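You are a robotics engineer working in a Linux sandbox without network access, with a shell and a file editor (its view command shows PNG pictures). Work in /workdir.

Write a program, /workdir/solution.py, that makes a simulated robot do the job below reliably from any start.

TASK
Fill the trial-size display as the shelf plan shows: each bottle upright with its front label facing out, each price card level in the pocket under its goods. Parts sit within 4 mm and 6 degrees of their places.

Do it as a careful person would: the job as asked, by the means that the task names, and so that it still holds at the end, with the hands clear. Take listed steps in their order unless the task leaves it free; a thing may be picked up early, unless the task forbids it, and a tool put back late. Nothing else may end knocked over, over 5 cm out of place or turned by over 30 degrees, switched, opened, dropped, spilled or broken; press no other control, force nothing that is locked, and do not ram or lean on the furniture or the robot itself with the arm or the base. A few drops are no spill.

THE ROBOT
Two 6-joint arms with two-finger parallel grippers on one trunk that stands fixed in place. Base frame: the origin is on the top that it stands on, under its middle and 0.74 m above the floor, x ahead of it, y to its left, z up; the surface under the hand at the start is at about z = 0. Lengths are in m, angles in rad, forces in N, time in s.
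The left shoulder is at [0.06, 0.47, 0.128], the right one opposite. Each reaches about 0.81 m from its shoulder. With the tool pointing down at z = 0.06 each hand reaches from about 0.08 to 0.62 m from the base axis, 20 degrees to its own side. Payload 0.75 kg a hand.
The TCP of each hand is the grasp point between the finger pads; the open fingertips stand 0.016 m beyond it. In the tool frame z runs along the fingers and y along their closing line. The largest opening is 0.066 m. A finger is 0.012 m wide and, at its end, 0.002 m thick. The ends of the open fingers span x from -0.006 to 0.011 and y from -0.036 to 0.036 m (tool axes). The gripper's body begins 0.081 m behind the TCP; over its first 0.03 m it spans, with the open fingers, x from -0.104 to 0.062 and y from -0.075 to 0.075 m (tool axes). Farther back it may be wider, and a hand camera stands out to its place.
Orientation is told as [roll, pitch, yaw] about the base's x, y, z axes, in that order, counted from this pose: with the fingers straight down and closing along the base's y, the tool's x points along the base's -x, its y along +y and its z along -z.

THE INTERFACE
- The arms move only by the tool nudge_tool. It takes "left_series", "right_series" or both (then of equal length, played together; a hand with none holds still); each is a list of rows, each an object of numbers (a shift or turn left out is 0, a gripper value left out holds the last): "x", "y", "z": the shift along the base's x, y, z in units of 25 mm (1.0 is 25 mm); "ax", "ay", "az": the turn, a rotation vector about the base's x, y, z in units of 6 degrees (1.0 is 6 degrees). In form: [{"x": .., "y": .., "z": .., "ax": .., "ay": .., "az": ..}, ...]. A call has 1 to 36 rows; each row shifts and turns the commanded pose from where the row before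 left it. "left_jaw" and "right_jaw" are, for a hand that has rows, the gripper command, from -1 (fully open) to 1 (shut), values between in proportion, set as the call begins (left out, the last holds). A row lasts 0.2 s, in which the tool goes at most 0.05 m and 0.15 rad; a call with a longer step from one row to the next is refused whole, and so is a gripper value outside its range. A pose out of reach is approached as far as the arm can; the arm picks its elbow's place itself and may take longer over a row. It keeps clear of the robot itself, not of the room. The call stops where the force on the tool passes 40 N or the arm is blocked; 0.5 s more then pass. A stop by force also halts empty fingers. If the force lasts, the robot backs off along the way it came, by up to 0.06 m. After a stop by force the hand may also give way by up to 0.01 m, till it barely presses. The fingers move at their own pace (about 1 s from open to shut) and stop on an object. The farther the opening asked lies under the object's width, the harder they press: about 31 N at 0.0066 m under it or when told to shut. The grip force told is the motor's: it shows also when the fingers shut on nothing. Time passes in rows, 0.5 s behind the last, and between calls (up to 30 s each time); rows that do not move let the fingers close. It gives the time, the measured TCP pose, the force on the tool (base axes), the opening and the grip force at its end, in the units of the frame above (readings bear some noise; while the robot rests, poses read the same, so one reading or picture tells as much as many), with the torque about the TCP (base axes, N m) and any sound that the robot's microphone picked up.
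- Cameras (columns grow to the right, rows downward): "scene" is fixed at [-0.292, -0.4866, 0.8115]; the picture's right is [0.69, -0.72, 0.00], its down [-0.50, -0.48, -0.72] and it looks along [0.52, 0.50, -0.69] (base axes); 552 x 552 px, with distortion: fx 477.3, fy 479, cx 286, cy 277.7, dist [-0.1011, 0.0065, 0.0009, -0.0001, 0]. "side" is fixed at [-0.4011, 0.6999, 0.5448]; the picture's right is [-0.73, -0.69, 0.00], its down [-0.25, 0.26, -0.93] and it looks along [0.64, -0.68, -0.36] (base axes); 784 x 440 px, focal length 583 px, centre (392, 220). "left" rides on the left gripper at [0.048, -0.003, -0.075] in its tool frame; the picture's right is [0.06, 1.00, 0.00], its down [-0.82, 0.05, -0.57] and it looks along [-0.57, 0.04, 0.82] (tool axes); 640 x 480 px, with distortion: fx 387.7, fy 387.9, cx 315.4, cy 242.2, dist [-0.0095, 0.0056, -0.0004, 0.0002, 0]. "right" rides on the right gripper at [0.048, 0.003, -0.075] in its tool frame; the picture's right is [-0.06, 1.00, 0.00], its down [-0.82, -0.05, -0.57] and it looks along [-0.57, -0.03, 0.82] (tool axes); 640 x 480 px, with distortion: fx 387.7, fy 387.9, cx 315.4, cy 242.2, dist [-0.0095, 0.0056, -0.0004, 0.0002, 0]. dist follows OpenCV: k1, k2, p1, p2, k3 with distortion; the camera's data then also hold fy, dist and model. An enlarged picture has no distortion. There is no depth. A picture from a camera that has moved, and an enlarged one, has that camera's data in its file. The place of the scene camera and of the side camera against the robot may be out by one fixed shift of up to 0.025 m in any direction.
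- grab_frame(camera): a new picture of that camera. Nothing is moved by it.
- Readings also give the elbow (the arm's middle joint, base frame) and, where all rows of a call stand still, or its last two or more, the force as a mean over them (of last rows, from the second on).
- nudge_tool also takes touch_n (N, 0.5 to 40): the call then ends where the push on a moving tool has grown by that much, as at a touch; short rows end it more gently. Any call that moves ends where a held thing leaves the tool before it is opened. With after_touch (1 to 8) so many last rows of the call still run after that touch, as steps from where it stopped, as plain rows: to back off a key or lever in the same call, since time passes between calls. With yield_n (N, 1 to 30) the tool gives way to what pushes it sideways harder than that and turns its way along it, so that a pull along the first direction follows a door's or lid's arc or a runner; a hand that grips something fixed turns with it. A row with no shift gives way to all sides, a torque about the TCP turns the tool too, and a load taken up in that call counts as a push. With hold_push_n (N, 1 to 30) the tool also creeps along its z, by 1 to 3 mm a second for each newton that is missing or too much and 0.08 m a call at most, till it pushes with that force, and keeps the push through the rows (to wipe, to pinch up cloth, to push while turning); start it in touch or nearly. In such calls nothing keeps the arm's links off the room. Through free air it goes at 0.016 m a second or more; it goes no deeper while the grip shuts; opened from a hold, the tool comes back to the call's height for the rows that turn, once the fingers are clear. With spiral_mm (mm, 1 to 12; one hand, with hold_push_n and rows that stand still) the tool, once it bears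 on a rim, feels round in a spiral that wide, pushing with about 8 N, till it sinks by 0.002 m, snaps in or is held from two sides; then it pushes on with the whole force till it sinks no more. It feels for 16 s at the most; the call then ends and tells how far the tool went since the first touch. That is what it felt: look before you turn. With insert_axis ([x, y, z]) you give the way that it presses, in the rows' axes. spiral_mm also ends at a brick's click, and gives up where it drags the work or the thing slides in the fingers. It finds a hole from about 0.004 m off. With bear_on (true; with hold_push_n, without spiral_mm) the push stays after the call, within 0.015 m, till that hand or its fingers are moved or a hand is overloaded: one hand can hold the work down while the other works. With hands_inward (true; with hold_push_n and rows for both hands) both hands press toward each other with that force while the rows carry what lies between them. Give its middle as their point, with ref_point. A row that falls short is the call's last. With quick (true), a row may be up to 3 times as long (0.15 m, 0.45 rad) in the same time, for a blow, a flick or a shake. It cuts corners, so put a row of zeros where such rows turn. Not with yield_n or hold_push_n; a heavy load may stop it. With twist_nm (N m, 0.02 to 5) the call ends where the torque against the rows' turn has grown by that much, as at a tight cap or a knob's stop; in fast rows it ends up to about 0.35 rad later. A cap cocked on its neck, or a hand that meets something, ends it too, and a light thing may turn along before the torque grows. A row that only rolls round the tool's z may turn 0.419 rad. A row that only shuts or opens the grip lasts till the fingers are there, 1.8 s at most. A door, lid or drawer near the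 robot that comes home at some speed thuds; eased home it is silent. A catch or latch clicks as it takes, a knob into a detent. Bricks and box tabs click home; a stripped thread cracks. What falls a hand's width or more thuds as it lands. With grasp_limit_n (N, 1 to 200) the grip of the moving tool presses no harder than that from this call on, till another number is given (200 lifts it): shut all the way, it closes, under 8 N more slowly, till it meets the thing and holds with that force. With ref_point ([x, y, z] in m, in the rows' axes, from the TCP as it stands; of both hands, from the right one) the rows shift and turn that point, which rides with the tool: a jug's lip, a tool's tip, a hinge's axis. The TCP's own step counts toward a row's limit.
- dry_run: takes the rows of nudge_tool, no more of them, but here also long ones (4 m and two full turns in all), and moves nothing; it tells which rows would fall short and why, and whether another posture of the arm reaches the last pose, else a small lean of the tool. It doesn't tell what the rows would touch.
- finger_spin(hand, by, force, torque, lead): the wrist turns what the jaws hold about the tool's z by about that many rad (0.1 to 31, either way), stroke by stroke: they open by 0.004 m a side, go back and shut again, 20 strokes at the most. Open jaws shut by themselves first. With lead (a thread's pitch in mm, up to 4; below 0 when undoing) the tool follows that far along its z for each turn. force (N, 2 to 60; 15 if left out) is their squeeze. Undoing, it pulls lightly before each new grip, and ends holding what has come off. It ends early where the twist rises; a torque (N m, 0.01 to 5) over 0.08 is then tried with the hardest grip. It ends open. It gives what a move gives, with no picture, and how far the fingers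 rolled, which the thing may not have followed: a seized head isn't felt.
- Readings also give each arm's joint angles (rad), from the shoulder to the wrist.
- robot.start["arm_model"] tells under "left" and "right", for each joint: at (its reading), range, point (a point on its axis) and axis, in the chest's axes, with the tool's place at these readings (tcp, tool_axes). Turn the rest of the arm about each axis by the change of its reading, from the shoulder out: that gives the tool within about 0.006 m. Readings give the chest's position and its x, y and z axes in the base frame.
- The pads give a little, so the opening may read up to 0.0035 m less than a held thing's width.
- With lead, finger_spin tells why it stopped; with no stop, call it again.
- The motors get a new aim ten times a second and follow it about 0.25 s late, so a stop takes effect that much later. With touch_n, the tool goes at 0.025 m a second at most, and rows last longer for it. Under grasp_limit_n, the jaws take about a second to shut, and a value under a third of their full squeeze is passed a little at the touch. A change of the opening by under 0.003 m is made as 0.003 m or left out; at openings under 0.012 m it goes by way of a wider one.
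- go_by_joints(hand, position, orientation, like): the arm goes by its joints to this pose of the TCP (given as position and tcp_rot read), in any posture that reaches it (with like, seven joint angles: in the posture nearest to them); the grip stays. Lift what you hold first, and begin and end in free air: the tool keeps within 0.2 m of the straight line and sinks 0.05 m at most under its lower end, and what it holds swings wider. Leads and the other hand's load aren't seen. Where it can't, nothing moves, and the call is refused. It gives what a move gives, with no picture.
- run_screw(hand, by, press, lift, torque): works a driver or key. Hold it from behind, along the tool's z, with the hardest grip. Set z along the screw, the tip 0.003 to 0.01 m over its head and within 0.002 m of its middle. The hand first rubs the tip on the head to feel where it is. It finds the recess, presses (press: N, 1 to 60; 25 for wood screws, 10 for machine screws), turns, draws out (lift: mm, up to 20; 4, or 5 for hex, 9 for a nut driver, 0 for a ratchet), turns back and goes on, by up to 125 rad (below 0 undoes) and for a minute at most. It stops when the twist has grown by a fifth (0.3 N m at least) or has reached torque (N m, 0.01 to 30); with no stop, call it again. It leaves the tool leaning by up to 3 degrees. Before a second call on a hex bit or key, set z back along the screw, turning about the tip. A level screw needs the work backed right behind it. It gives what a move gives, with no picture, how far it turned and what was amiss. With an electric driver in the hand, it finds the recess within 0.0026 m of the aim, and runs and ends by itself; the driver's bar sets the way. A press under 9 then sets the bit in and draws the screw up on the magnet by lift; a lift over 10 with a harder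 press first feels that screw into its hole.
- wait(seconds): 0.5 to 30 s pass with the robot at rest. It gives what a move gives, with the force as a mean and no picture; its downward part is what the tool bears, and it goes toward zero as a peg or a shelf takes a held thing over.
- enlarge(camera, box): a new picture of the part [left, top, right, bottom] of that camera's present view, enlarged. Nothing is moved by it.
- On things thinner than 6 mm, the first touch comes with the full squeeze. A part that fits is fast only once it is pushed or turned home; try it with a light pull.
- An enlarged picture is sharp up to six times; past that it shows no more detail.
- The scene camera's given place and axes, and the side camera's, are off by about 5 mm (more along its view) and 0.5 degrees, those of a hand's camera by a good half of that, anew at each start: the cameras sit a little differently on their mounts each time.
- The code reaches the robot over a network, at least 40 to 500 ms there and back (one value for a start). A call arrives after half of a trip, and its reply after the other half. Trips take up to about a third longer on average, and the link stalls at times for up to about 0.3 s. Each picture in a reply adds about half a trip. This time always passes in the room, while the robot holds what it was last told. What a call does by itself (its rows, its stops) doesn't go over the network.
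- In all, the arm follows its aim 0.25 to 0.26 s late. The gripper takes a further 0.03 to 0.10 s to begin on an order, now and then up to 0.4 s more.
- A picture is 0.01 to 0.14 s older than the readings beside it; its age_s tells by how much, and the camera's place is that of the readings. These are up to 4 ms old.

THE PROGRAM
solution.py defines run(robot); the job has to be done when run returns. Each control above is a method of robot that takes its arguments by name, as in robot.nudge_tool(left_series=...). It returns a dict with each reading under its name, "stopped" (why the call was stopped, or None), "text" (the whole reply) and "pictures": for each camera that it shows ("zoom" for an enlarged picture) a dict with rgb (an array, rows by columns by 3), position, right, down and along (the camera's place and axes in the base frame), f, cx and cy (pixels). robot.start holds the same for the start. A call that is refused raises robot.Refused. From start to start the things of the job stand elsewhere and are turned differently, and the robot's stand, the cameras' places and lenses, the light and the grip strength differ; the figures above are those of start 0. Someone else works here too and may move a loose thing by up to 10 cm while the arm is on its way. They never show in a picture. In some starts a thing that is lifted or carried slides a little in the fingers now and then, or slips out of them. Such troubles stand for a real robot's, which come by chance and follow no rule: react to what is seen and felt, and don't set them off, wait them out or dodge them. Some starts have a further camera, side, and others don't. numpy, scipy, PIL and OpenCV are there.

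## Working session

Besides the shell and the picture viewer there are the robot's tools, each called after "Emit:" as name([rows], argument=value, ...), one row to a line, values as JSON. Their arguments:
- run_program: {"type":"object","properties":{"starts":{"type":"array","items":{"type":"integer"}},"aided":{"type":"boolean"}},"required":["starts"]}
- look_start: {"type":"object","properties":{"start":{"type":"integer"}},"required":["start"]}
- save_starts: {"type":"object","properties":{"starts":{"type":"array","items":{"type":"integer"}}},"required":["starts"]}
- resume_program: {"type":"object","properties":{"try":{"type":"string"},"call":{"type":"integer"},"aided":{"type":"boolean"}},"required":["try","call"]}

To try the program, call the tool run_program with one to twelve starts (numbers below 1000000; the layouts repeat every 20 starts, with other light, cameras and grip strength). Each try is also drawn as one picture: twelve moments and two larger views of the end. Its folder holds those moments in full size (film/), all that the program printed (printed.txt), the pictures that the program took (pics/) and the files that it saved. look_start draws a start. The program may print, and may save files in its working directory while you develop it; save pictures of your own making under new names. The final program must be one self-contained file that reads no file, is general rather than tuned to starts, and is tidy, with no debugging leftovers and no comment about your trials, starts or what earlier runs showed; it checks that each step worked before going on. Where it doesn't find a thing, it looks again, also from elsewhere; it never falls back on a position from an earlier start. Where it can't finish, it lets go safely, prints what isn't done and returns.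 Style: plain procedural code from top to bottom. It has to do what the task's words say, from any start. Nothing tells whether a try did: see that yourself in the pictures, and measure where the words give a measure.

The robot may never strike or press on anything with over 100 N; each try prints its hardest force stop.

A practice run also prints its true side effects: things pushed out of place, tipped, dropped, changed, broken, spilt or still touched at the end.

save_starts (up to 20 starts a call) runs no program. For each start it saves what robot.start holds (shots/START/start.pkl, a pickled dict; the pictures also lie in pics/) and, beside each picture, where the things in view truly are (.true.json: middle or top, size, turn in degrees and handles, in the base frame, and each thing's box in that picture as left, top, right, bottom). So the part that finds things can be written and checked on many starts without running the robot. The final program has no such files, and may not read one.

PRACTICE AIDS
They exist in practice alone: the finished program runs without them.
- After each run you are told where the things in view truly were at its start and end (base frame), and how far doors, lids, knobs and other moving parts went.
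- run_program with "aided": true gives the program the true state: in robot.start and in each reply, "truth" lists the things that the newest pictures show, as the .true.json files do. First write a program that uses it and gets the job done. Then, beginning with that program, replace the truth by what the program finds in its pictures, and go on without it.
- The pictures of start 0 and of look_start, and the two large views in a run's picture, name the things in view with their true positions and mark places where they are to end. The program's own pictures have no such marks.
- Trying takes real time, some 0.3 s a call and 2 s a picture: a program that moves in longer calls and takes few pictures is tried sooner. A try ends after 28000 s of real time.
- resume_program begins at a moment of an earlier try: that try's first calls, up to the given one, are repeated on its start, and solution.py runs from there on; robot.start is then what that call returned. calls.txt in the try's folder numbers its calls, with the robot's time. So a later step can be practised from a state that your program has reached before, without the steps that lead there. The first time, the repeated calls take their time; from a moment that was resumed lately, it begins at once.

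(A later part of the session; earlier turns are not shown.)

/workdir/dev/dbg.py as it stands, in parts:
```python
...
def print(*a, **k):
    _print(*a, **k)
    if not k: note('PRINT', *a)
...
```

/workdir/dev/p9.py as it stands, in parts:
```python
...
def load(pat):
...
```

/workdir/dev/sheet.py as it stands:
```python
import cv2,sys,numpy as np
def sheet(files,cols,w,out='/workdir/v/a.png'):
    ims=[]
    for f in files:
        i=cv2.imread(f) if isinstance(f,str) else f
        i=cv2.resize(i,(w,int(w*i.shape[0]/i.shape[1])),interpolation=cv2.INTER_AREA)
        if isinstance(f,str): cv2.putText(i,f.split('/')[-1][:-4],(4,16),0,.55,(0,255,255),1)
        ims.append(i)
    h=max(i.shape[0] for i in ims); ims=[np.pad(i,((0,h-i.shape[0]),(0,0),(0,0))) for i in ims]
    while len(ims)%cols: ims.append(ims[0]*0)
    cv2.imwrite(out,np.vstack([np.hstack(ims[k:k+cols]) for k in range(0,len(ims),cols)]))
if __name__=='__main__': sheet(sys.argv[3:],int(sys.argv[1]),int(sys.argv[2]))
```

Emit:
run_program(starts=[300,302,303,305,307,310,313,314,315,316,317,319], aided=false)

```text
start 300: the program ran to its end; ended at 1818 s after 1060 calls; force stops 0; side effects: none; picture: runs/049_start300/film.png
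truly, at the start (base frame, m): trial floor cleaner bottle middle [0.073, -0.242, 0.073], turned 119.0 degrees; trial floor cleaner bottle middle [0.37, 0.285, 0.073], turned 94.0 degrees; trial floor cleaner price card middle [0.202, -0.066, 0.031], turned -90.0 degrees; trial disinfectant bottle middle [0.191, 0.272, 0.066], turned 12.0 degrees; trial disinfectant bottle middle [0.458, -0.311, 0.066], turned 177.0 degrees; trial disinfectant price card middle [0.202, 0.118, 0.031], turned -90.0 degrees; trial toilet cleaner bottle middle [0.369, -0.335, 0.075], turned -107.0 degrees; trial toilet cleaner bottle middle [0.3, 0.245, 0.075], turned -74.0 degrees; trial toilet cleaner price card middle [0.202, -0.158, 0.031], turned -90.0 degrees; trial bathroom cleaner bottle middle [0.238, -0.175, 0.073], turned 91.0 degrees; trial bathroom cleaner bottle middle [0.471, 0.286, 0.073], turned -152.0 degrees; trial bathroom cleaner price card middle [0.202, 0.026, 0.031], turned -90.0 degrees; lavender tester bottle middle [0.3, -0.455, 0.046], turned -78.0 degrees; lime tester bottle middle [0.38, -0.455, 0.046], turned -110.0 degrees; sandal tester bottle middle [0.22, -0.455, 0.046], turned -82.0 degrees; orange spray cap middle [0.295, -0.53, 0.013], turned -90.0 degrees
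truly, at the end (base frame, m): trial floor cleaner bottle middle [0.328, 0.114, 0.115], turned -90.0 degrees; trial floor cleaner bottle middle [0.398, 0.115, 0.145], turned -90.0 degrees; trial floor cleaner price card middle [0.281, 0.115, 0.038], turned -90.0 degrees; trial disinfectant bottle middle [0.397, 0.025, 0.138], turned -90.0 degrees; trial disinfectant bottle middle [0.327, 0.025, 0.108], turned -90.0 degrees; trial disinfectant price card middle [0.281, 0.025, 0.038], turned -90.0 degrees; trial toilet cleaner bottle middle [0.397, -0.065, 0.147], turned -90.0 degrees; trial toilet cleaner bottle middle [0.33, -0.065, 0.117], turned -90.0 degrees; trial toilet cleaner price card middle [0.281, -0.065, 0.038], turned -90.0 degrees; trial bathroom cleaner bottle middle [0.397, -0.155, 0.145], turned -89.0 degrees; trial bathroom cleaner bottle middle [0.329, -0.154, 0.115], turned -90.0 degrees; trial bathroom cleaner price card middle [0.281, -0.154, 0.038], turned -90.0 degrees; sandal tester bottle middle [0.22, -0.455, 0.046], turned -82.0 degrees; green spray cap middle [0.235, -0.53, 0.013], turned -90.0 degrees; lavender tester bottle middle [0.3, -0.455, 0.046], turned -78.0 degrees; orange spray cap middle [0.295, -0.53, 0.013], turned -90.0 degrees

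start 302: the program ran to its end; ended at 1847 s after 1066 calls; force stops 0; side effects: none; picture: runs/049_start302/film.png
truly, at the start (base frame, m): trial floor cleaner bottle middle [0.118, -0.145, 0.073], turned -69.0 degrees; trial floor cleaner bottle middle [0.384, 0.3, 0.073], turned -73.0 degrees; trial floor cleaner price card middle [0.202, -0.016, 0.031], turned -90.0 degrees; trial disinfectant bottle middle [0.122, 0.198, 0.066], turned 71.0 degrees; trial disinfectant bottle middle [0.525, -0.259, 0.066], turned -158.0 degrees; trial disinfectant price card middle [0.202, 0.168, 0.031], turned -90.0 degrees; trial toilet cleaner bottle middle [0.369, -0.256, 0.075], turned 44.0 degrees; trial toilet cleaner bottle middle [0.28, 0.309, 0.075], turned -96.0 degrees; trial toilet cleaner price card middle [0.202, -0.108, 0.031], turned -90.0 degrees; trial bathroom cleaner bottle middle [0.21, -0.196, 0.073], turned 78.0 degrees; trial bathroom cleaner bottle middle [0.466, 0.288, 0.073], turned -96.0 degrees; trial bathroom cleaner price card middle [0.202, 0.076, 0.031], turned -90.0 degrees; lavender tester bottle middle [0.3, -0.405, 0.046], turned -78.0 degrees; sandal tester bottle middle [0.22, -0.405, 0.046], turned -82.0 degrees; lime tester bottle middle [0.38, -0.405, 0.046], turned -110.0 degrees; orange spray cap middle [0.295, -0.48, 0.013], turned -90.0 degrees
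truly, at the end (base frame, m): trial floor cleaner bottle middle [0.329, 0.164, 0.115], turned -90.0 degrees; trial floor cleaner bottle middle [0.399, 0.164, 0.145], turned -90.0 degrees; trial floor cleaner price card middle [0.281, 0.164, 0.038], turned -90.0 degrees; trial disinfectant bottle middle [0.398, 0.074, 0.138], turned -91.0 degrees; trial disinfectant bottle middle [0.328, 0.075, 0.108], turned -90.0 degrees; trial disinfectant price card middle [0.28, 0.075, 0.038], turned -90.0 degrees; trial toilet cleaner bottle middle [0.397, -0.015, 0.147], turned -90.0 degrees; trial toilet cleaner bottle middle [0.329, -0.015, 0.117], turned -90.0 degrees; trial toilet cleaner price card middle [0.28, -0.015, 0.038], turned -90.0 degrees; trial bathroom cleaner bottle middle [0.398, -0.104, 0.145], turned -90.0 degrees; trial bathroom cleaner bottle middle [0.33, -0.106, 0.115], turned -90.0 degrees; trial bathroom cleaner price card middle [0.281, -0.106, 0.038], turned -90.0 degrees; sandal tester bottle middle [0.22, -0.405, 0.046], turned -82.0 degrees; green spray cap middle [0.235, -0.48, 0.013], turned -90.0 degrees; lavender tester bottle middle [0.3, -0.405, 0.046], turned -78.0 degrees; tester card middle [0.201, -0.66, 0.033], turned -90.0 degrees

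start 303: the program ran to its end; ended at 2035 s after 1068 calls; force stops 0; side effects: none; picture: runs/049_start303/film.png
truly, at the start (base frame, m): trial floor cleaner bottle middle [0.21, -0.209, 0.073], turned -57.0 degrees; trial floor cleaner bottle middle [0.386, 0.381, 0.073], turned 141.0 degrees; trial floor cleaner price card middle [0.202, 0.034, 0.031], turned -90.0 degrees; trial disinfectant bottle middle [0.078, 0.223, 0.066], turned 68.0 degrees; trial disinfectant bottle middle [0.498, -0.204, 0.066], turned 174.0 degrees; trial disinfectant price card middle [0.202, 0.218, 0.031], turned -90.0 degrees; trial toilet cleaner bottle middle [0.368, -0.222, 0.075], turned -134.0 degrees; trial toilet cleaner bottle middle [0.283, 0.34, 0.075], turned -95.0 degrees; trial toilet cleaner price card middle [0.202, -0.058, 0.031], turned -90.0 degrees; trial bathroom cleaner bottle middle [0.246, -0.114, 0.073], turned 74.0 degrees; trial bathroom cleaner bottle middle [0.471, 0.371, 0.073], turned -157.0 degrees; trial bathroom cleaner price card middle [0.202, 0.126, 0.031], turned -90.0 degrees; lavender tester bottle middle [0.3, -0.355, 0.046], turned -78.0 degrees; sandal tester bottle middle [0.22, -0.355, 0.046], turned -82.0 degrees; lime tester bottle middle [0.38, -0.355, 0.046], turned -110.0 degrees; shelf plan middle [0.569, 0.086, 0.133], turned -90.0 degrees
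truly, at the end (base frame, m): trial floor cleaner bottle middle [0.33, 0.214, 0.115], turned -90.0 degrees; trial floor cleaner bottle middle [0.397, 0.216, 0.145], turned -90.0 degrees; trial floor cleaner price card middle [0.281, 0.215, 0.038], turned -90.0 degrees; trial disinfectant bottle middle [0.398, 0.125, 0.138], turned -90.0 degrees; trial disinfectant bottle middle [0.328, 0.123, 0.108], turned -90.0 degrees; trial disinfectant price card middle [0.281, 0.125, 0.038], turned -90.0 degrees; trial toilet cleaner bottle middle [0.33, 0.035, 0.117], turned -90.0 degrees; trial toilet cleaner bottle middle [0.398, 0.035, 0.147], turned -90.0 degrees; trial toilet cleaner price card middle [0.281, 0.035, 0.038], turned -90.0 degrees; trial bathroom cleaner bottle middle [0.397, -0.056, 0.145], turned -90.0 degrees; trial bathroom cleaner bottle middle [0.329, -0.056, 0.115], turned -90.0 degrees; trial bathroom cleaner price card middle [0.281, -0.056, 0.038], turned -90.0 degrees; tester card middle [0.201, -0.61, 0.033], turned -90.0 degrees; sandal tester bottle middle [0.22, -0.355, 0.046], turned -82.0 degrees; green spray cap middle [0.235, -0.43, 0.013], turned -90.0 degrees; orange spray cap middle [0.295, -0.43, 0.013], turned -90.0 degrees
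pick: the disinfectant bottle is not to be seen where it was
Recovering from a mishap with the disinfectant bottle.

start 305: the program ran to its end; ended at 2256 s after 1097 calls; force stops 0; side effects: none; picture: runs/049_start305/film.png
truly, at the start (base frame, m): trial floor cleaner bottle middle [0.266, -0.212, 0.073], turned -68.0 degrees; trial floor cleaner bottle middle [0.382, 0.424, 0.073], turned -113.0 degrees; trial floor cleaner price card middle [0.202, 0.084, 0.031], turned -90.0 degrees; trial disinfectant bottle middle [0.224, 0.352, 0.023], turned 18.0 degrees; trial disinfectant bottle middle [0.481, -0.186, 0.066], turned 179.0 degrees; trial disinfectant price card middle [0.202, 0.268, 0.031], turned -90.0 degrees; trial toilet cleaner bottle middle [0.391, -0.091, 0.075], turned -109.0 degrees; trial toilet cleaner bottle middle [0.285, 0.387, 0.075], turned -91.0 degrees; trial toilet cleaner price card middle [0.202, -0.008, 0.031], turned -90.0 degrees; trial bathroom cleaner bottle middle [0.322, -0.11, 0.073], turned -6.0 degrees; trial bathroom cleaner bottle middle [0.471, 0.42, 0.073], turned -14.0 degrees; trial bathroom cleaner price card middle [0.202, 0.176, 0.031], turned -90.0 degrees; lavender tester bottle middle [0.3, -0.305, 0.046], turned -78.0 degrees; lime tester bottle middle [0.38, -0.305, 0.046], turned -110.0 degrees; sandal tester bottle middle [0.22, -0.305, 0.046], turned -82.0 degrees; shelf plan middle [0.571, 0.137, 0.133], turned -80.0 degrees
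truly, at the end (base frame, m): trial floor cleaner bottle middle [0.33, 0.264, 0.115], turned -90.0 degrees; trial floor cleaner bottle middle [0.398, 0.264, 0.145], turned -91.0 degrees; trial floor cleaner price card middle [0.281, 0.264, 0.038], turned -90.0 degrees; trial disinfectant bottle middle [0.397, 0.175, 0.138], turned -91.0 degrees; trial disinfectant bottle middle [0.328, 0.174, 0.108], turned -91.0 degrees; trial disinfectant price card middle [0.281, 0.174, 0.038], turned -90.0 degrees; trial toilet cleaner bottle middle [0.329, 0.086, 0.117], turned -90.0 degrees; trial toilet cleaner bottle middle [0.397, 0.085, 0.147], turned -90.0 degrees; trial toilet cleaner price card middle [0.28, 0.086, 0.038], turned -90.0 degrees; trial bathroom cleaner bottle middle [0.398, -0.004, 0.145], turned -90.0 degrees; trial bathroom cleaner bottle middle [0.33, -0.006, 0.115], turned -90.0 degrees; trial bathroom cleaner price card middle [0.28, -0.006, 0.038], turned -90.0 degrees; tester card middle [0.201, -0.56, 0.033], turned -90.0 degrees; green spray cap middle [0.235, -0.38, 0.013], turned -90.0 degrees; sandal tester bottle middle [0.22, -0.305, 0.046], turned -82.0 degrees; orange spray cap middle [0.295, -0.38, 0.013], turned -90.0 degrees

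start 307: the program ran to its end; ended at 1761 s after 994 calls; force stops 0; side effects: none; picture: runs/049_start307/film.png
truly, at the start (base frame, m): trial floor cleaner bottle middle [0.166, -0.202, 0.073], turned -82.0 degrees; trial floor cleaner bottle middle [0.361, 0.336, 0.073], turned 104.0 degrees; trial floor cleaner price card middle [0.202, 0.034, 0.031], turned -90.0 degrees; trial disinfectant bottle middle [0.251, 0.22, 0.066], turned 42.0 degrees; trial disinfectant bottle middle [0.459, -0.224, 0.066], turned 165.0 degrees; trial disinfectant price card middle [0.202, 0.218, 0.031], turned -90.0 degrees; trial toilet cleaner bottle middle [0.374, -0.206, 0.075], turned -146.0 degrees; trial toilet cleaner bottle middle [0.284, 0.368, 0.075], turned -81.0 degrees; trial toilet cleaner price card middle [0.202, -0.058, 0.031], turned -90.0 degrees; trial bathroom cleaner bottle middle [0.244, -0.193, 0.073], turned 83.0 degrees; trial bathroom cleaner bottle middle [0.486, 0.391, 0.073], turned -154.0 degrees; trial bathroom cleaner price card middle [0.202, 0.126, 0.031], turned -90.0 degrees; lime tester bottle middle [0.38, -0.355, 0.046], turned -110.0 degrees; lavender tester bottle middle [0.3, -0.355, 0.046], turned -78.0 degrees; purple spray cap middle [0.355, -0.43, 0.013], turned -90.0 degrees; orange spray cap middle [0.295, -0.43, 0.013], turned -90.0 degrees
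truly, at the end (base frame, m): trial floor cleaner bottle middle [0.33, 0.215, 0.115], turned -90.0 degrees; trial floor cleaner bottle middle [0.398, 0.215, 0.145], turned -91.0 degrees; trial floor cleaner price card middle [0.28, 0.216, 0.038], turned -90.0 degrees; trial disinfectant bottle middle [0.397, 0.125, 0.138], turned -90.0 degrees; trial disinfectant bottle middle [0.329, 0.124, 0.108], turned -90.0 degrees; trial disinfectant price card middle [0.281, 0.125, 0.038], turned -90.0 degrees; trial toilet cleaner bottle middle [0.331, 0.035, 0.117], turned -89.0 degrees; trial toilet cleaner bottle middle [0.397, 0.034, 0.147], turned -91.0 degrees; trial toilet cleaner price card middle [0.28, 0.035, 0.038], turned -90.0 degrees; trial bathroom cleaner bottle middle [0.396, -0.055, 0.145], turned -90.0 degrees; trial bathroom cleaner bottle middle [0.329, -0.056, 0.115], turned -90.0 degrees; trial bathroom cleaner price card middle [0.281, -0.054, 0.038], turned -90.0 degrees; tester card middle [0.201, -0.61, 0.033], turned -90.0 degrees; sandal tester bottle middle [0.22, -0.355, 0.046], turned -82.0 degrees; green spray cap middle [0.235, -0.43, 0.013], turned -90.0 degrees; orange spray cap middle [0.295, -0.43, 0.013], turned -90.0 degrees

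start 310: the program ran to its end; ended at 1951 s after 1204 calls; force stops 0; side effects: none; picture: runs/049_start310/film.png
truly, at the start (base frame, m): trial floor cleaner bottle middle [0.19, -0.169, 0.073], turned 58.0 degrees; trial floor cleaner bottle middle [0.402, 0.398, 0.073], turned 93.0 degrees; trial floor cleaner price card middle [0.202, 0.034, 0.031], turned -90.0 degrees; trial disinfectant bottle middle [0.159, 0.329, 0.066], turned 59.0 degrees; trial disinfectant bottle middle [0.457, -0.25, 0.066], turned 61.0 degrees; trial disinfectant price card middle [0.202, 0.218, 0.031], turned -90.0 degrees; trial toilet cleaner bottle middle [0.363, -0.159, 0.075], turned 84.0 degrees; trial toilet cleaner bottle middle [0.294, 0.376, 0.075], turned -120.0 degrees; trial toilet cleaner price card middle [0.202, -0.058, 0.031], turned -90.0 degrees; trial bathroom cleaner bottle middle [0.285, -0.192, 0.073], turned 98.0 degrees; trial bathroom cleaner bottle middle [0.475, 0.348, 0.073], turned -153.0 degrees; trial bathroom cleaner price card middle [0.202, 0.126, 0.031], turned -90.0 degrees; shelf plan middle [0.552, 0.07, 0.133], turned -91.0 degrees; lavender tester bottle middle [0.3, -0.355, 0.046], turned -78.0 degrees; lime tester bottle middle [0.38, -0.355, 0.046], turned -110.0 degrees; sandal tester bottle middle [0.22, -0.355, 0.046], turned -82.0 degrees
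truly, at the end (base frame, m): trial floor cleaner bottle middle [0.33, 0.214, 0.115], turned -90.0 degrees; trial floor cleaner bottle middle [0.398, 0.214, 0.145], turned -90.0 degrees; trial floor cleaner price card middle [0.281, 0.215, 0.038], turned -90.0 degrees; trial disinfectant bottle middle [0.398, 0.124, 0.138], turned -90.0 degrees; trial disinfectant bottle middle [0.33, 0.124, 0.108], turned -90.0 degrees; trial disinfectant price card middle [0.281, 0.124, 0.038], turned -90.0 degrees; trial toilet cleaner bottle middle [0.329, 0.035, 0.117], turned -89.0 degrees; trial toilet cleaner bottle middle [0.398, 0.034, 0.147], turned -90.0 degrees; trial toilet cleaner price card middle [0.28, 0.035, 0.038], turned -90.0 degrees; trial bathroom cleaner bottle middle [0.397, -0.054, 0.145], turned -90.0 degrees; trial bathroom cleaner bottle middle [0.329, -0.056, 0.115], turned -90.0 degrees; trial bathroom cleaner price card middle [0.28, -0.054, 0.038], turned -90.0 degrees; tester card middle [0.201, -0.61, 0.033], turned -90.0 degrees; sandal tester bottle middle [0.22, -0.355, 0.046], turned -82.0 degrees; green spray cap middle [0.235, -0.43, 0.013], turned -90.0 degrees; orange spray cap middle [0.295, -0.43, 0.013], turned -90.0 degrees
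deliver: the right arm stopped: stopped in row 5 (right hand): the held thing left the tool; the commanded pose is now the measured one
Recovering from a mishap with the bathroom cleaner bottle.

start 313: the program ran to its end; ended at 1811 s after 987 calls; force stops 0; side effects: none; picture: runs/049_start313/film.png
truly, at the start (base frame, m): trial floor cleaner bottle middle [0.123, -0.158, 0.073], turned -16.0 degrees; trial floor cleaner bottle middle [0.399, 0.349, 0.073], turned 68.0 degrees; trial floor cleaner price card middle [0.202, 0.034, 0.031], turned -90.0 degrees; trial disinfectant bottle middle [0.124, 0.305, 0.066], turned 6.0 degrees; trial disinfectant bottle middle [0.468, -0.197, 0.066], turned 180.0 degrees; trial disinfectant price card middle [0.202, 0.218, 0.031], turned -90.0 degrees; trial toilet cleaner bottle middle [0.376, -0.19, 0.075], turned 131.0 degrees; trial toilet cleaner bottle middle [0.287, 0.355, 0.075], turned 76.0 degrees; trial toilet cleaner price card middle [0.202, -0.058, 0.031], turned -90.0 degrees; trial bathroom cleaner bottle middle [0.278, -0.209, 0.073], turned 63.0 degrees; trial bathroom cleaner bottle middle [0.547, 0.357, 0.073], turned -138.0 degrees; trial bathroom cleaner price card middle [0.202, 0.126, 0.031], turned -90.0 degrees; shelf plan middle [0.603, 0.08, 0.133], turned -90.0 degrees; lavender tester bottle middle [0.3, -0.355, 0.046], turned -78.0 degrees; lime tester bottle middle [0.38, -0.355, 0.046], turned -110.0 degrees; sandal tester bottle middle [0.22, -0.355, 0.046], turned -82.0 degrees
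truly, at the end (base frame, m): trial floor cleaner bottle middle [0.33, 0.215, 0.115], turned -90.0 degrees; trial floor cleaner bottle middle [0.397, 0.214, 0.145], turned -90.0 degrees; trial floor cleaner price card middle [0.281, 0.215, 0.038], turned -90.0 degrees; trial disinfectant bottle middle [0.398, 0.125, 0.138], turned -90.0 degrees; trial disinfectant bottle middle [0.329, 0.125, 0.108], turned -90.0 degrees; trial disinfectant price card middle [0.28, 0.124, 0.038], turned -90.0 degrees; trial toilet cleaner bottle middle [0.33, 0.036, 0.117], turned -89.0 degrees; trial toilet cleaner bottle middle [0.396, 0.035, 0.147], turned -90.0 degrees; trial toilet cleaner price card middle [0.281, 0.035, 0.038], turned -90.0 degrees; trial bathroom cleaner bottle middle [0.398, -0.054, 0.145], turned -90.0 degrees; trial bathroom cleaner bottle middle [0.328, -0.056, 0.115], turned -89.0 degrees; trial bathroom cleaner price card middle [0.281, -0.053, 0.038], turned -90.0 degrees; tester card middle [0.201, -0.61, 0.033], turned -90.0 degrees; sandal tester bottle middle [0.22, -0.355, 0.046], turned -82.0 degrees; green spray cap middle [0.235, -0.43, 0.013], turned -90.0 degrees; orange spray cap middle [0.295, -0.43, 0.013], turned -90.0 degrees

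start 314: the program ran to its end; ended at 2138 s after 1168 calls; force stops 0; side effects: none; picture: runs/049_start314/film.png
truly, at the start (base frame, m): trial floor cleaner bottle middle [0.19, -0.21, 0.073], turned -31.0 degrees; trial floor cleaner bottle middle [0.384, 0.349, 0.073], turned 83.0 degrees; trial floor cleaner price card middle [0.202, 0.034, 0.031], turned -90.0 degrees; trial disinfectant bottle middle [0.11, 0.232, 0.066], turned 98.0 degrees; trial disinfectant bottle middle [0.467, -0.217, 0.066], turned 176.0 degrees; trial disinfectant price card middle [0.202, 0.218, 0.031], turned -90.0 degrees; trial toilet cleaner bottle middle [0.382, -0.198, 0.075], turned 83.0 degrees; trial toilet cleaner bottle middle [0.316, 0.405, 0.075], turned -67.0 degrees; trial toilet cleaner price card middle [0.202, -0.058, 0.031], turned -90.0 degrees; trial bathroom cleaner bottle middle [0.294, -0.202, 0.073], turned 44.0 degrees; trial bathroom cleaner bottle middle [0.47, 0.355, 0.073], turned -105.0 degrees; trial bathroom cleaner price card middle [0.202, 0.126, 0.031], turned -90.0 degrees; shelf plan middle [0.546, 0.08, 0.133], turned -87.0 degrees; lavender tester bottle middle [0.3, -0.355, 0.046], turned -78.0 degrees; lime tester bottle middle [0.38, -0.355, 0.046], turned -110.0 degrees; sandal tester bottle middle [0.22, -0.355, 0.046], turned -82.0 degrees
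truly, at the end (base frame, m): trial floor cleaner bottle middle [0.329, 0.214, 0.115], turned -91.0 degrees; trial floor cleaner bottle middle [0.399, 0.214, 0.145], turned -90.0 degrees; trial floor cleaner price card middle [0.281, 0.214, 0.038], turned -90.0 degrees; trial disinfectant bottle middle [0.397, 0.126, 0.138], turned -90.0 degrees; trial disinfectant bottle middle [0.329, 0.126, 0.108], turned -91.0 degrees; trial disinfectant price card middle [0.28, 0.125, 0.038], turned -90.0 degrees; trial toilet cleaner bottle middle [0.33, 0.037, 0.117], turned -89.0 degrees; trial toilet cleaner bottle middle [0.397, 0.035, 0.147], turned -89.0 degrees; trial toilet cleaner price card middle [0.281, 0.035, 0.038], turned -90.0 degrees; trial bathroom cleaner bottle middle [0.397, -0.055, 0.145], turned -91.0 degrees; trial bathroom cleaner bottle middle [0.328, -0.056, 0.115], turned -89.0 degrees; trial bathroom cleaner price card middle [0.281, -0.053, 0.038], turned -90.0 degrees; tester card middle [0.201, -0.61, 0.033], turned -90.0 degrees; sandal tester bottle middle [0.22, -0.355, 0.046], turned -82.0 degrees; green spray cap middle [0.235, -0.43, 0.013], turned -90.0 degrees; orange spray cap middle [0.295, -0.43, 0.013], turned -90.0 degrees

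start 315: the program ran to its end; ended at 2510 s after 1316 calls; force stops 0; side effects: none; picture: runs/049_start315/film.png
truly, at the start (base frame, m): trial floor cleaner bottle middle [0.227, -0.185, 0.073], turned -62.0 degrees; trial floor cleaner bottle middle [0.389, 0.366, 0.073], turned 69.0 degrees; trial floor cleaner price card middle [0.202, 0.034, 0.031], turned -90.0 degrees; trial disinfectant bottle middle [0.31, 0.423, 0.066], turned -172.0 degrees; trial disinfectant bottle middle [0.509, -0.224, 0.066], turned 106.0 degrees; trial disinfectant price card middle [0.202, 0.218, 0.031], turned -90.0 degrees; trial toilet cleaner bottle middle [0.375, -0.228, 0.075], turned -120.0 degrees; trial toilet cleaner bottle middle [0.3, 0.342, 0.075], turned -55.0 degrees; trial toilet cleaner price card middle [0.202, -0.058, 0.031], turned -90.0 degrees; trial bathroom cleaner bottle middle [0.295, -0.228, 0.073], turned 94.0 degrees; trial bathroom cleaner bottle middle [0.477, 0.372, 0.073], turned -152.0 degrees; trial bathroom cleaner price card middle [0.202, 0.126, 0.031], turned -90.0 degrees; lavender tester bottle middle [0.3, -0.355, 0.046], turned -78.0 degrees; lime tester bottle middle [0.38, -0.355, 0.046], turned -110.0 degrees; sandal tester bottle middle [0.22, -0.355, 0.046], turned -82.0 degrees; shelf plan middle [0.584, 0.091, 0.133], turned -89.0 degrees
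truly, at the end (base frame, m): trial floor cleaner bottle middle [0.331, 0.214, 0.115], turned -91.0 degrees; trial floor cleaner bottle middle [0.397, 0.214, 0.145], turned -91.0 degrees; trial floor cleaner price card middle [0.281, 0.215, 0.038], turned -90.0 degrees; trial disinfectant bottle middle [0.398, 0.124, 0.138], turned -90.0 degrees; trial disinfectant bottle middle [0.329, 0.124, 0.108], turned -90.0 degrees; trial disinfectant price card middle [0.281, 0.125, 0.038], turned -90.0 degrees; trial toilet cleaner bottle middle [0.331, 0.035, 0.117], turned -90.0 degrees; trial toilet cleaner bottle middle [0.397, 0.035, 0.147], turned -89.0 degrees; trial toilet cleaner price card middle [0.28, 0.034, 0.038], turned -90.0 degrees; trial bathroom cleaner bottle middle [0.397, -0.055, 0.145], turned -90.0 degrees; trial bathroom cleaner bottle middle [0.33, -0.055, 0.115], turned -90.0 degrees; trial bathroom cleaner price card middle [0.28, -0.055, 0.038], turned -90.0 degrees; tester card middle [0.201, -0.61, 0.033], turned -90.0 degrees; sandal tester bottle middle [0.22, -0.355, 0.046], turned -82.0 degrees; green spray cap middle [0.235, -0.43, 0.013], turned -90.0 degrees; orange spray cap middle [0.295, -0.43, 0.013], turned -90.0 degrees
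deliver: the floor cleaner bottle does not go where it should
Recovering from a mishap with the floor cleaner bottle.
deliver: the right arm stopped: stopped in row 10 (right hand): the held thing left the tool; the commanded pose is now the measured one
Recovering from a mishap with the disinfectant bottle.
pick: the left arm stopped: stopped in row 9 (left hand): the held thing left the tool; the commanded pose is now the measured one
Recovering from a mishap with the bathroom cleaner bottle.
deliver: out of the left arm's reach
Recovering from a mishap with the bathroom cleaner bottle.

start 316: the program ran to its end; ended at 2097 s after 1131 calls; force stops 0; side effects: none; picture: runs/049_start316/film.png
truly, at the start (base frame, m): trial floor cleaner bottle middle [0.127, -0.253, 0.073], turned -41.0 degrees; trial floor cleaner bottle middle [0.38, 0.245, 0.073], turned 75.0 degrees; trial floor cleaner price card middle [0.202, -0.066, 0.031], turned -90.0 degrees; trial disinfectant bottle middle [0.109, 0.161, 0.066], turned 42.0 degrees; trial disinfectant bottle middle [0.522, -0.294, 0.066], turned -156.0 degrees; trial disinfectant price card middle [0.202, 0.118, 0.031], turned -90.0 degrees; trial toilet cleaner bottle middle [0.369, -0.278, 0.075], turned -136.0 degrees; trial toilet cleaner bottle middle [0.295, 0.231, 0.075], turned 33.0 degrees; trial toilet cleaner price card middle [0.202, -0.158, 0.031], turned -90.0 degrees; trial bathroom cleaner bottle middle [0.256, -0.305, 0.073], turned 45.0 degrees; trial bathroom cleaner bottle middle [0.502, 0.28, 0.073], turned -136.0 degrees; trial bathroom cleaner price card middle [0.202, 0.026, 0.031], turned -90.0 degrees; lavender tester bottle middle [0.3, -0.455, 0.046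], turned -78.0 degrees; lime tester bottle middle [0.38, -0.455, 0.046], turned -110.0 degrees; sandal tester bottle middle [0.22, -0.455, 0.046], turned -82.0 degrees; orange spray cap middle [0.295, -0.53, 0.013], turned -90.0 degrees
truly, at the end (base frame, m): trial floor cleaner bottle middle [0.331, 0.116, 0.115], turned -89.0 degrees; trial floor cleaner bottle middle [0.398, 0.114, 0.145], turned -90.0 degrees; trial floor cleaner price card middle [0.28, 0.116, 0.038], turned -90.0 degrees; trial disinfectant bottle middle [0.397, 0.026, 0.138], turned -90.0 degrees; trial disinfectant bottle middle [0.328, 0.027, 0.108], turned -88.0 degrees; trial disinfectant price card middle [0.28, 0.026, 0.038], turned -90.0 degrees; trial toilet cleaner bottle middle [0.399, -0.064, 0.147], turned -90.0 degrees; trial toilet cleaner bottle middle [0.33, -0.065, 0.117], turned -89.0 degrees; trial toilet cleaner price card middle [0.281, -0.065, 0.038], turned -90.0 degrees; trial bathroom cleaner bottle middle [0.398, -0.154, 0.145], turned -90.0 degrees; trial bathroom cleaner bottle middle [0.33, -0.156, 0.115], turned -90.0 degrees; trial bathroom cleaner price card middle [0.281, -0.155, 0.038], turned -90.0 degrees; sandal tester bottle middle [0.22, -0.455, 0.046], turned -82.0 degrees; green spray cap middle [0.235, -0.53, 0.013], turned -90.0 degrees; lavender tester bottle middle [0.3, -0.455, 0.046], turned -78.0 degrees; orange spray cap middle [0.295, -0.53, 0.013], turned -90.0 degrees
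deliver: the left arm stopped: stopped in row 6 (left hand): the held thing left the tool; the commanded pose is now the measured one
Recovering from a mishap with the toilet cleaner bottle.
let_go: out of the left arm's reach
pick: the right arm stopped: stopped in row 8 (right hand): the held thing left the tool; the commanded pose is now the measured one
Recovering from a mishap with the bathroom cleaner bottle.

start 317: the program ran to its end; ended at 1709 s after 934 calls; force stops 0; side effects: none; picture: runs/049_start317/film.png
truly, at the start (base frame, m): trial floor cleaner bottle middle [0.145, -0.008, 0.073], turned -59.0 degrees; trial floor cleaner bottle middle [0.389, 0.417, 0.073], turned -126.0 degrees; trial floor cleaner price card middle [0.202, 0.134, 0.031], turned -90.0 degrees; trial disinfectant bottle middle [0.23, 0.439, 0.023], turned 151.0 degrees; trial disinfectant bottle middle [0.541, -0.087, 0.066], turned 97.0 degrees; trial disinfectant price card middle [0.202, 0.318, 0.031], turned -90.0 degrees; trial toilet cleaner bottle middle [0.37, -0.131, 0.075], turned -106.0 degrees; trial toilet cleaner bottle middle [0.307, 0.452, 0.075], turned 100.0 degrees; trial toilet cleaner price card middle [0.202, 0.042, 0.031], turned -90.0 degrees; trial bathroom cleaner bottle middle [0.278, -0.041, 0.073], turned 103.0 degrees; trial bathroom cleaner bottle middle [0.499, 0.476, 0.073], turned -136.0 degrees; trial bathroom cleaner price card middle [0.202, 0.226, 0.031], turned -90.0 degrees; lime tester bottle middle [0.38, -0.255, 0.046], turned -110.0 degrees; lavender tester bottle middle [0.3, -0.255, 0.046], turned -78.0 degrees; sandal tester bottle middle [0.22, -0.255, 0.046], turned -82.0 degrees; shelf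 plan middle [0.56, 0.184, 0.133], turned -95.0 degrees
truly, at the end (base frame, m): trial floor cleaner bottle middle [0.399, 0.315, 0.145], turned -90.0 degrees; trial floor cleaner bottle middle [0.329, 0.315, 0.115], turned -90.0 degrees; trial floor cleaner price card middle [0.28, 0.314, 0.038], turned -90.0 degrees; trial disinfectant bottle middle [0.397, 0.224, 0.138], turned -91.0 degrees; trial disinfectant bottle middle [0.329, 0.224, 0.108], turned -92.0 degrees; trial disinfectant price card middle [0.281, 0.224, 0.038], turned -90.0 degrees; trial toilet cleaner bottle middle [0.33, 0.134, 0.117], turned -90.0 degrees; trial toilet cleaner bottle middle [0.397, 0.135, 0.147], turned -91.0 degrees; trial toilet cleaner price card middle [0.281, 0.135, 0.038], turned -90.0 degrees; trial bathroom cleaner bottle middle [0.329, 0.045, 0.115], turned -90.0 degrees; trial bathroom cleaner bottle middle [0.398, 0.045, 0.145], turned -90.0 degrees; trial bathroom cleaner price card middle [0.281, 0.044, 0.038], turned -90.0 degrees; tester card middle [0.201, -0.51, 0.033], turned -90.0 degrees; green spray cap middle [0.235, -0.33, 0.013], turned -90.0 degrees; green scent cartridge middle [0.24, -0.7, 0.026], turned -90.0 degrees; orange spray cap middle [0.295, -0.33, 0.013], turned -90.0 degrees

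start 319: the program ran to its end; ended at 2174 s after 1234 calls; force stops 0; side effects: none; picture: runs/049_start319/film.png
truly, at the start (base frame, m): trial floor cleaner bottle middle [0.092, -0.112, 0.073], turned -34.0 degrees; trial floor cleaner bottle middle [0.384, 0.361, 0.073], turned 75.0 degrees; trial floor cleaner price card middle [0.202, 0.034, 0.031], turned -90.0 degrees; trial disinfectant bottle middle [0.099, 0.236, 0.066], turned 79.0 degrees; trial disinfectant bottle middle [0.47, -0.202, 0.066], turned -131.0 degrees; trial disinfectant price card middle [0.202, 0.218, 0.031], turned -90.0 degrees; trial toilet cleaner bottle middle [0.366, -0.207, 0.075], turned -108.0 degrees; trial toilet cleaner bottle middle [0.296, 0.329, 0.075], turned 33.0 degrees; trial toilet cleaner price card middle [0.202, -0.058, 0.031], turned -90.0 degrees; trial bathroom cleaner bottle middle [0.18, -0.158, 0.073], turned 110.0 degrees; trial bathroom cleaner bottle middle [0.458, 0.349, 0.073], turned -118.0 degrees; trial bathroom cleaner price card middle [0.202, 0.126, 0.031], turned -90.0 degrees; lavender tester bottle middle [0.3, -0.355, 0.046], turned -78.0 degrees; lime tester bottle middle [0.38, -0.355, 0.046], turned -110.0 degrees; sandal tester bottle middle [0.22, -0.355, 0.046], turned -82.0 degrees; shelf plan middle [0.592, 0.072, 0.133], turned -85.0 degrees
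truly, at the end (base frame, m): trial floor cleaner bottle middle [0.328, 0.215, 0.115], turned -90.0 degrees; trial floor cleaner bottle middle [0.398, 0.215, 0.145], turned -90.0 degrees; trial floor cleaner price card middle [0.28, 0.215, 0.038], turned -90.0 degrees; trial disinfectant bottle middle [0.398, 0.125, 0.138], turned -91.0 degrees; trial disinfectant bottle middle [0.328, 0.123, 0.108], turned -90.0 degrees; trial disinfectant price card middle [0.281, 0.125, 0.038], turned -90.0 degrees; trial toilet cleaner bottle middle [0.33, 0.036, 0.117], turned -90.0 degrees; trial toilet cleaner bottle middle [0.398, 0.035, 0.147], turned -91.0 degrees; trial toilet cleaner price card middle [0.281, 0.035, 0.038], turned -90.0 degrees; trial bathroom cleaner bottle middle [0.397, -0.055, 0.145], turned -90.0 degrees; trial bathroom cleaner bottle middle [0.33, -0.055, 0.115], turned -90.0 degrees; trial bathroom cleaner price card middle [0.281, -0.054, 0.038], turned -90.0 degrees; tester card middle [0.201, -0.61, 0.033], turned -90.0 degrees; sandal tester bottle middle [0.22, -0.355, 0.046], turned -82.0 degrees; green spray cap middle [0.235, -0.43, 0.013], turned -90.0 degrees; orange spray cap middle [0.295, -0.43, 0.013], turned -90.0 degrees
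```

```bash
cd /workdir && for s in 303 310 315 316; do echo == $s; python3 - $s <<'E'
import sys,glob,os
s=sys.argv[1]
calls=[l.split() for l in open(f'/workdir/runs/049_start{s}/calls.txt')]
print([ (int(a[0]),float(a[1]),round(float(a[1])-float(b[1]))) for a,b in zip(calls[1:],calls) if float(a[1])-float(b[1])>13])
print([' '.join(c) for c in calls if len(c)>4][:10])
E
done; ls runs/049_start316/film | head -20
```

```text
== 303
[(23, 91.1, 36)]
[]
== 310
[(23, 86.0, 36)]
[]
== 315
[(24, 93.3, 31)]
[]
== 316
[(23, 88.8, 37)]
[]
00_0s.png
01_51s.png
02_127s.png
03_205s.png
04_328s.png
05_502s.png
06_698s.png
07_965s.png
08_1190s.png
09_1467s.png
10_1719s.png
11_2097s.png
```

View /workdir/runs/049_start316/film.png

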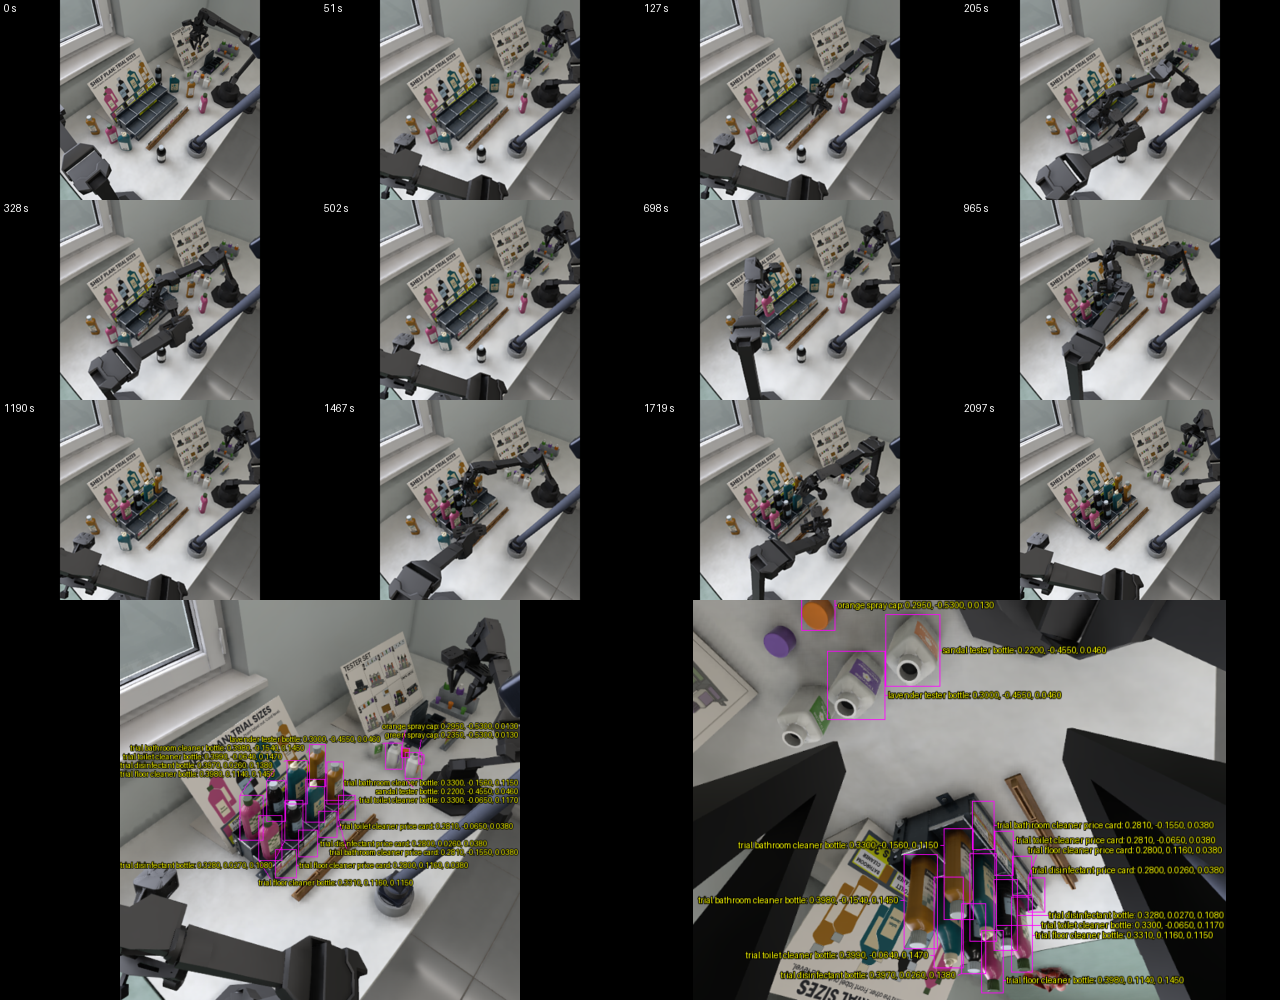

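```bash
cd /workdir/dev && cat > ov.py <<'E'
import glob,os,sys,json
import numpy as np
from sheet import sheet
run=sys.argv[1]
calls=[l.split() for l in open(f'/workdir/runs/{run}/calls.txt')]
calls=[(int(c[0]),float(c[1])) for c in calls if c[3] in('grab_frame','enlarge')]
fs=sorted([f for f in glob.glob(f'/workdir/runs/{run}/pics/*.png') if not os.path.basename(f).startswith('000')],key=lambda f:int(os.path.basename(f).split('_')[0]))
sel=[]
for c,f in zip(calls,fs):
    d=json.load(open(f[:-4]+'.json'))
    if d['position'][2]>.7 and ('scene' in f or d['f']/d['cx']<3.2): sel.append((c,f))
sel=sel[int(sys.argv[2]):][:24]
print(' '.join('%s@%d'%(os.path.basename(f)[:-4],c[1]) for c,f in sel))
sheet([f for c,f in sel],6,300)
E
python3 ov.py 049_start316 4 && cp ../v/a.png ../v/b.png && python3 ov.py 049_start315 4 && cp ../v/a.png ../v/c.png && python3 ov.py 049_start310 4
```

```text
099_zoom@194 112_zoom@214 119_zoom@232 124_zoom@235 165_zoom@314 178_zoom@331 185_zoom@338 198_zoom@357 202_zoom@372 207_zoom@376 280_zoom@498 285_zoom@501 366_zoom@642 371_zoom@645 380_zoom@665 400_zoom@716 403_zoom@718 409_zoom@727 412_zoom@729 416_zoom@734 420_zoom@736 427_zoom@747 430_zoom@748 434_zoom@765
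1217_zoom@2189 1312_zoom@2370
Traceback (most recent call last):
  File "/workdir/dev/ov.py", line 14, in <module>
    sheet([f for c,f in sel],6,300)
    ~~~~~^^^^^^^^^^^^^^^^^^^^^^^^^^
  File "/workdir/dev/sheet.py", line 9, in sheet
    h=max(i.shape[0] for i in ims); ims=[np.pad(i,((0,h-i.shape[0]),(0,0),(0,0))) for i in ims]
ValueError: max() iterable argument is empty
```

```bash
cd /workdir/dev && python3 - <<'E'
s=open('ov.py').read()
s=s.replace("""    if d['position'][2]>.7 and ('scene' in f or d['f']/d['cx']<3.2): sel.append((c,f))
""","""    if d['position'][2]>.7: sel.append((c,f,d['f']))
low=np.percentile([e[2] for e in sel],8)*1.25
sel=[(c,f) for c,f,k in sel if k<low]
sel=[e for e,n in zip(sel,sel[1:]+[((0,1e9),0)]) if n[0][1]-e[0][1]>12]
""")
open('ov.py','w').write(s)
E
python3 ov.py 049_start316 4 && cp ../v/a.png ../v/b.png && python3 ov.py 049_start315 4 && cp ../v/a.png ../v/c.png && python3 ov.py 049_start310 4
```

```text
371_zoom@645 439_zoom@768 531_zoom@912 612_zoom@1047 699_zoom@1190 793_zoom@1344 908_zoom@1540 945_zoom@1620 1016_zoom@1760 1071_zoom@1862 1099_zoom@1913 1112_zoom@1943 1176_zoom@2051 1194_zoom@2096
345_zoom@634 413_zoom@757 475_zoom@871 585_zoom@1054 651_zoom@1179 917_zoom@1584 948_zoom@1658 958_zoom@1679 1010_zoom@1789 1107_zoom@1950 1138_zoom@2006 1151_zoom@2038 1224_zoom@2205 1234_zoom@2229 1302_zoom@2354 1364_zoom@2468 1380_zoom@2506Traceback (most recent call last):
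  File "/workdir/dev/ov.py", line 12, in <module>
    low=np.percentile([e[2] for e in sel],8)*1.25
        ~~~~~~~~~~~~~^^^^^^^^^^^^^^^^^^^^^^^
    return _quantile_unchecked(
        a, q, axis, out, overwrite_input, method, keepdims, weights)
    return _ureduce(a,
                    func=_quantile_ureduce_func,
    ...<5 lines>...
                    overwrite_input=overwrite_input,
                    method=method)
    r = func(a, **kwargs)
    result = _quantile(arr,
                       quantiles=q,
    ...<2 lines>...
                       out=out,
                       weights=wgt)
    slices_having_nans = np.isnan(arr[-1, ...])
                                  ~~~^^^^^^^^^
IndexError: index -1 is out of bounds for axis 0 with size 0
```

```bash
cd /workdir/dev && python3 -c "
import json
for s in (303,310,315,316): print(s, json.load(open(f'/workdir/runs/049_start{s}/pics/000_scene.json'))['position'])"; sed -i "s/if d\['position'\]\[2\]>.7:/if np.allclose(d['position'],json.load(open(f'\/workdir\/runs\/{run}\/pics\/000_scene.json'))['position'],atol=.01):/" ov.py; python3 ov.py 049_start310 4
```

```text
303 [-0.272, -0.4688, 0.7589]
310 [-0.0808, 0.0137, 0.6263]
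315 [-0.3309, 1.0632, 1.3732]
316 [-0.1789, 0.4971, 0.9056]
311_zoom@546 422_zoom@706 542_zoom@863 645_zoom@1012 681_zoom@1070 746_zoom@1180 807_zoom@1277 859_zoom@1359 958_zoom@1504 1044_zoom@1631 1111_zoom@1737 1244_zoom@1907 1261_zoom@1948
```

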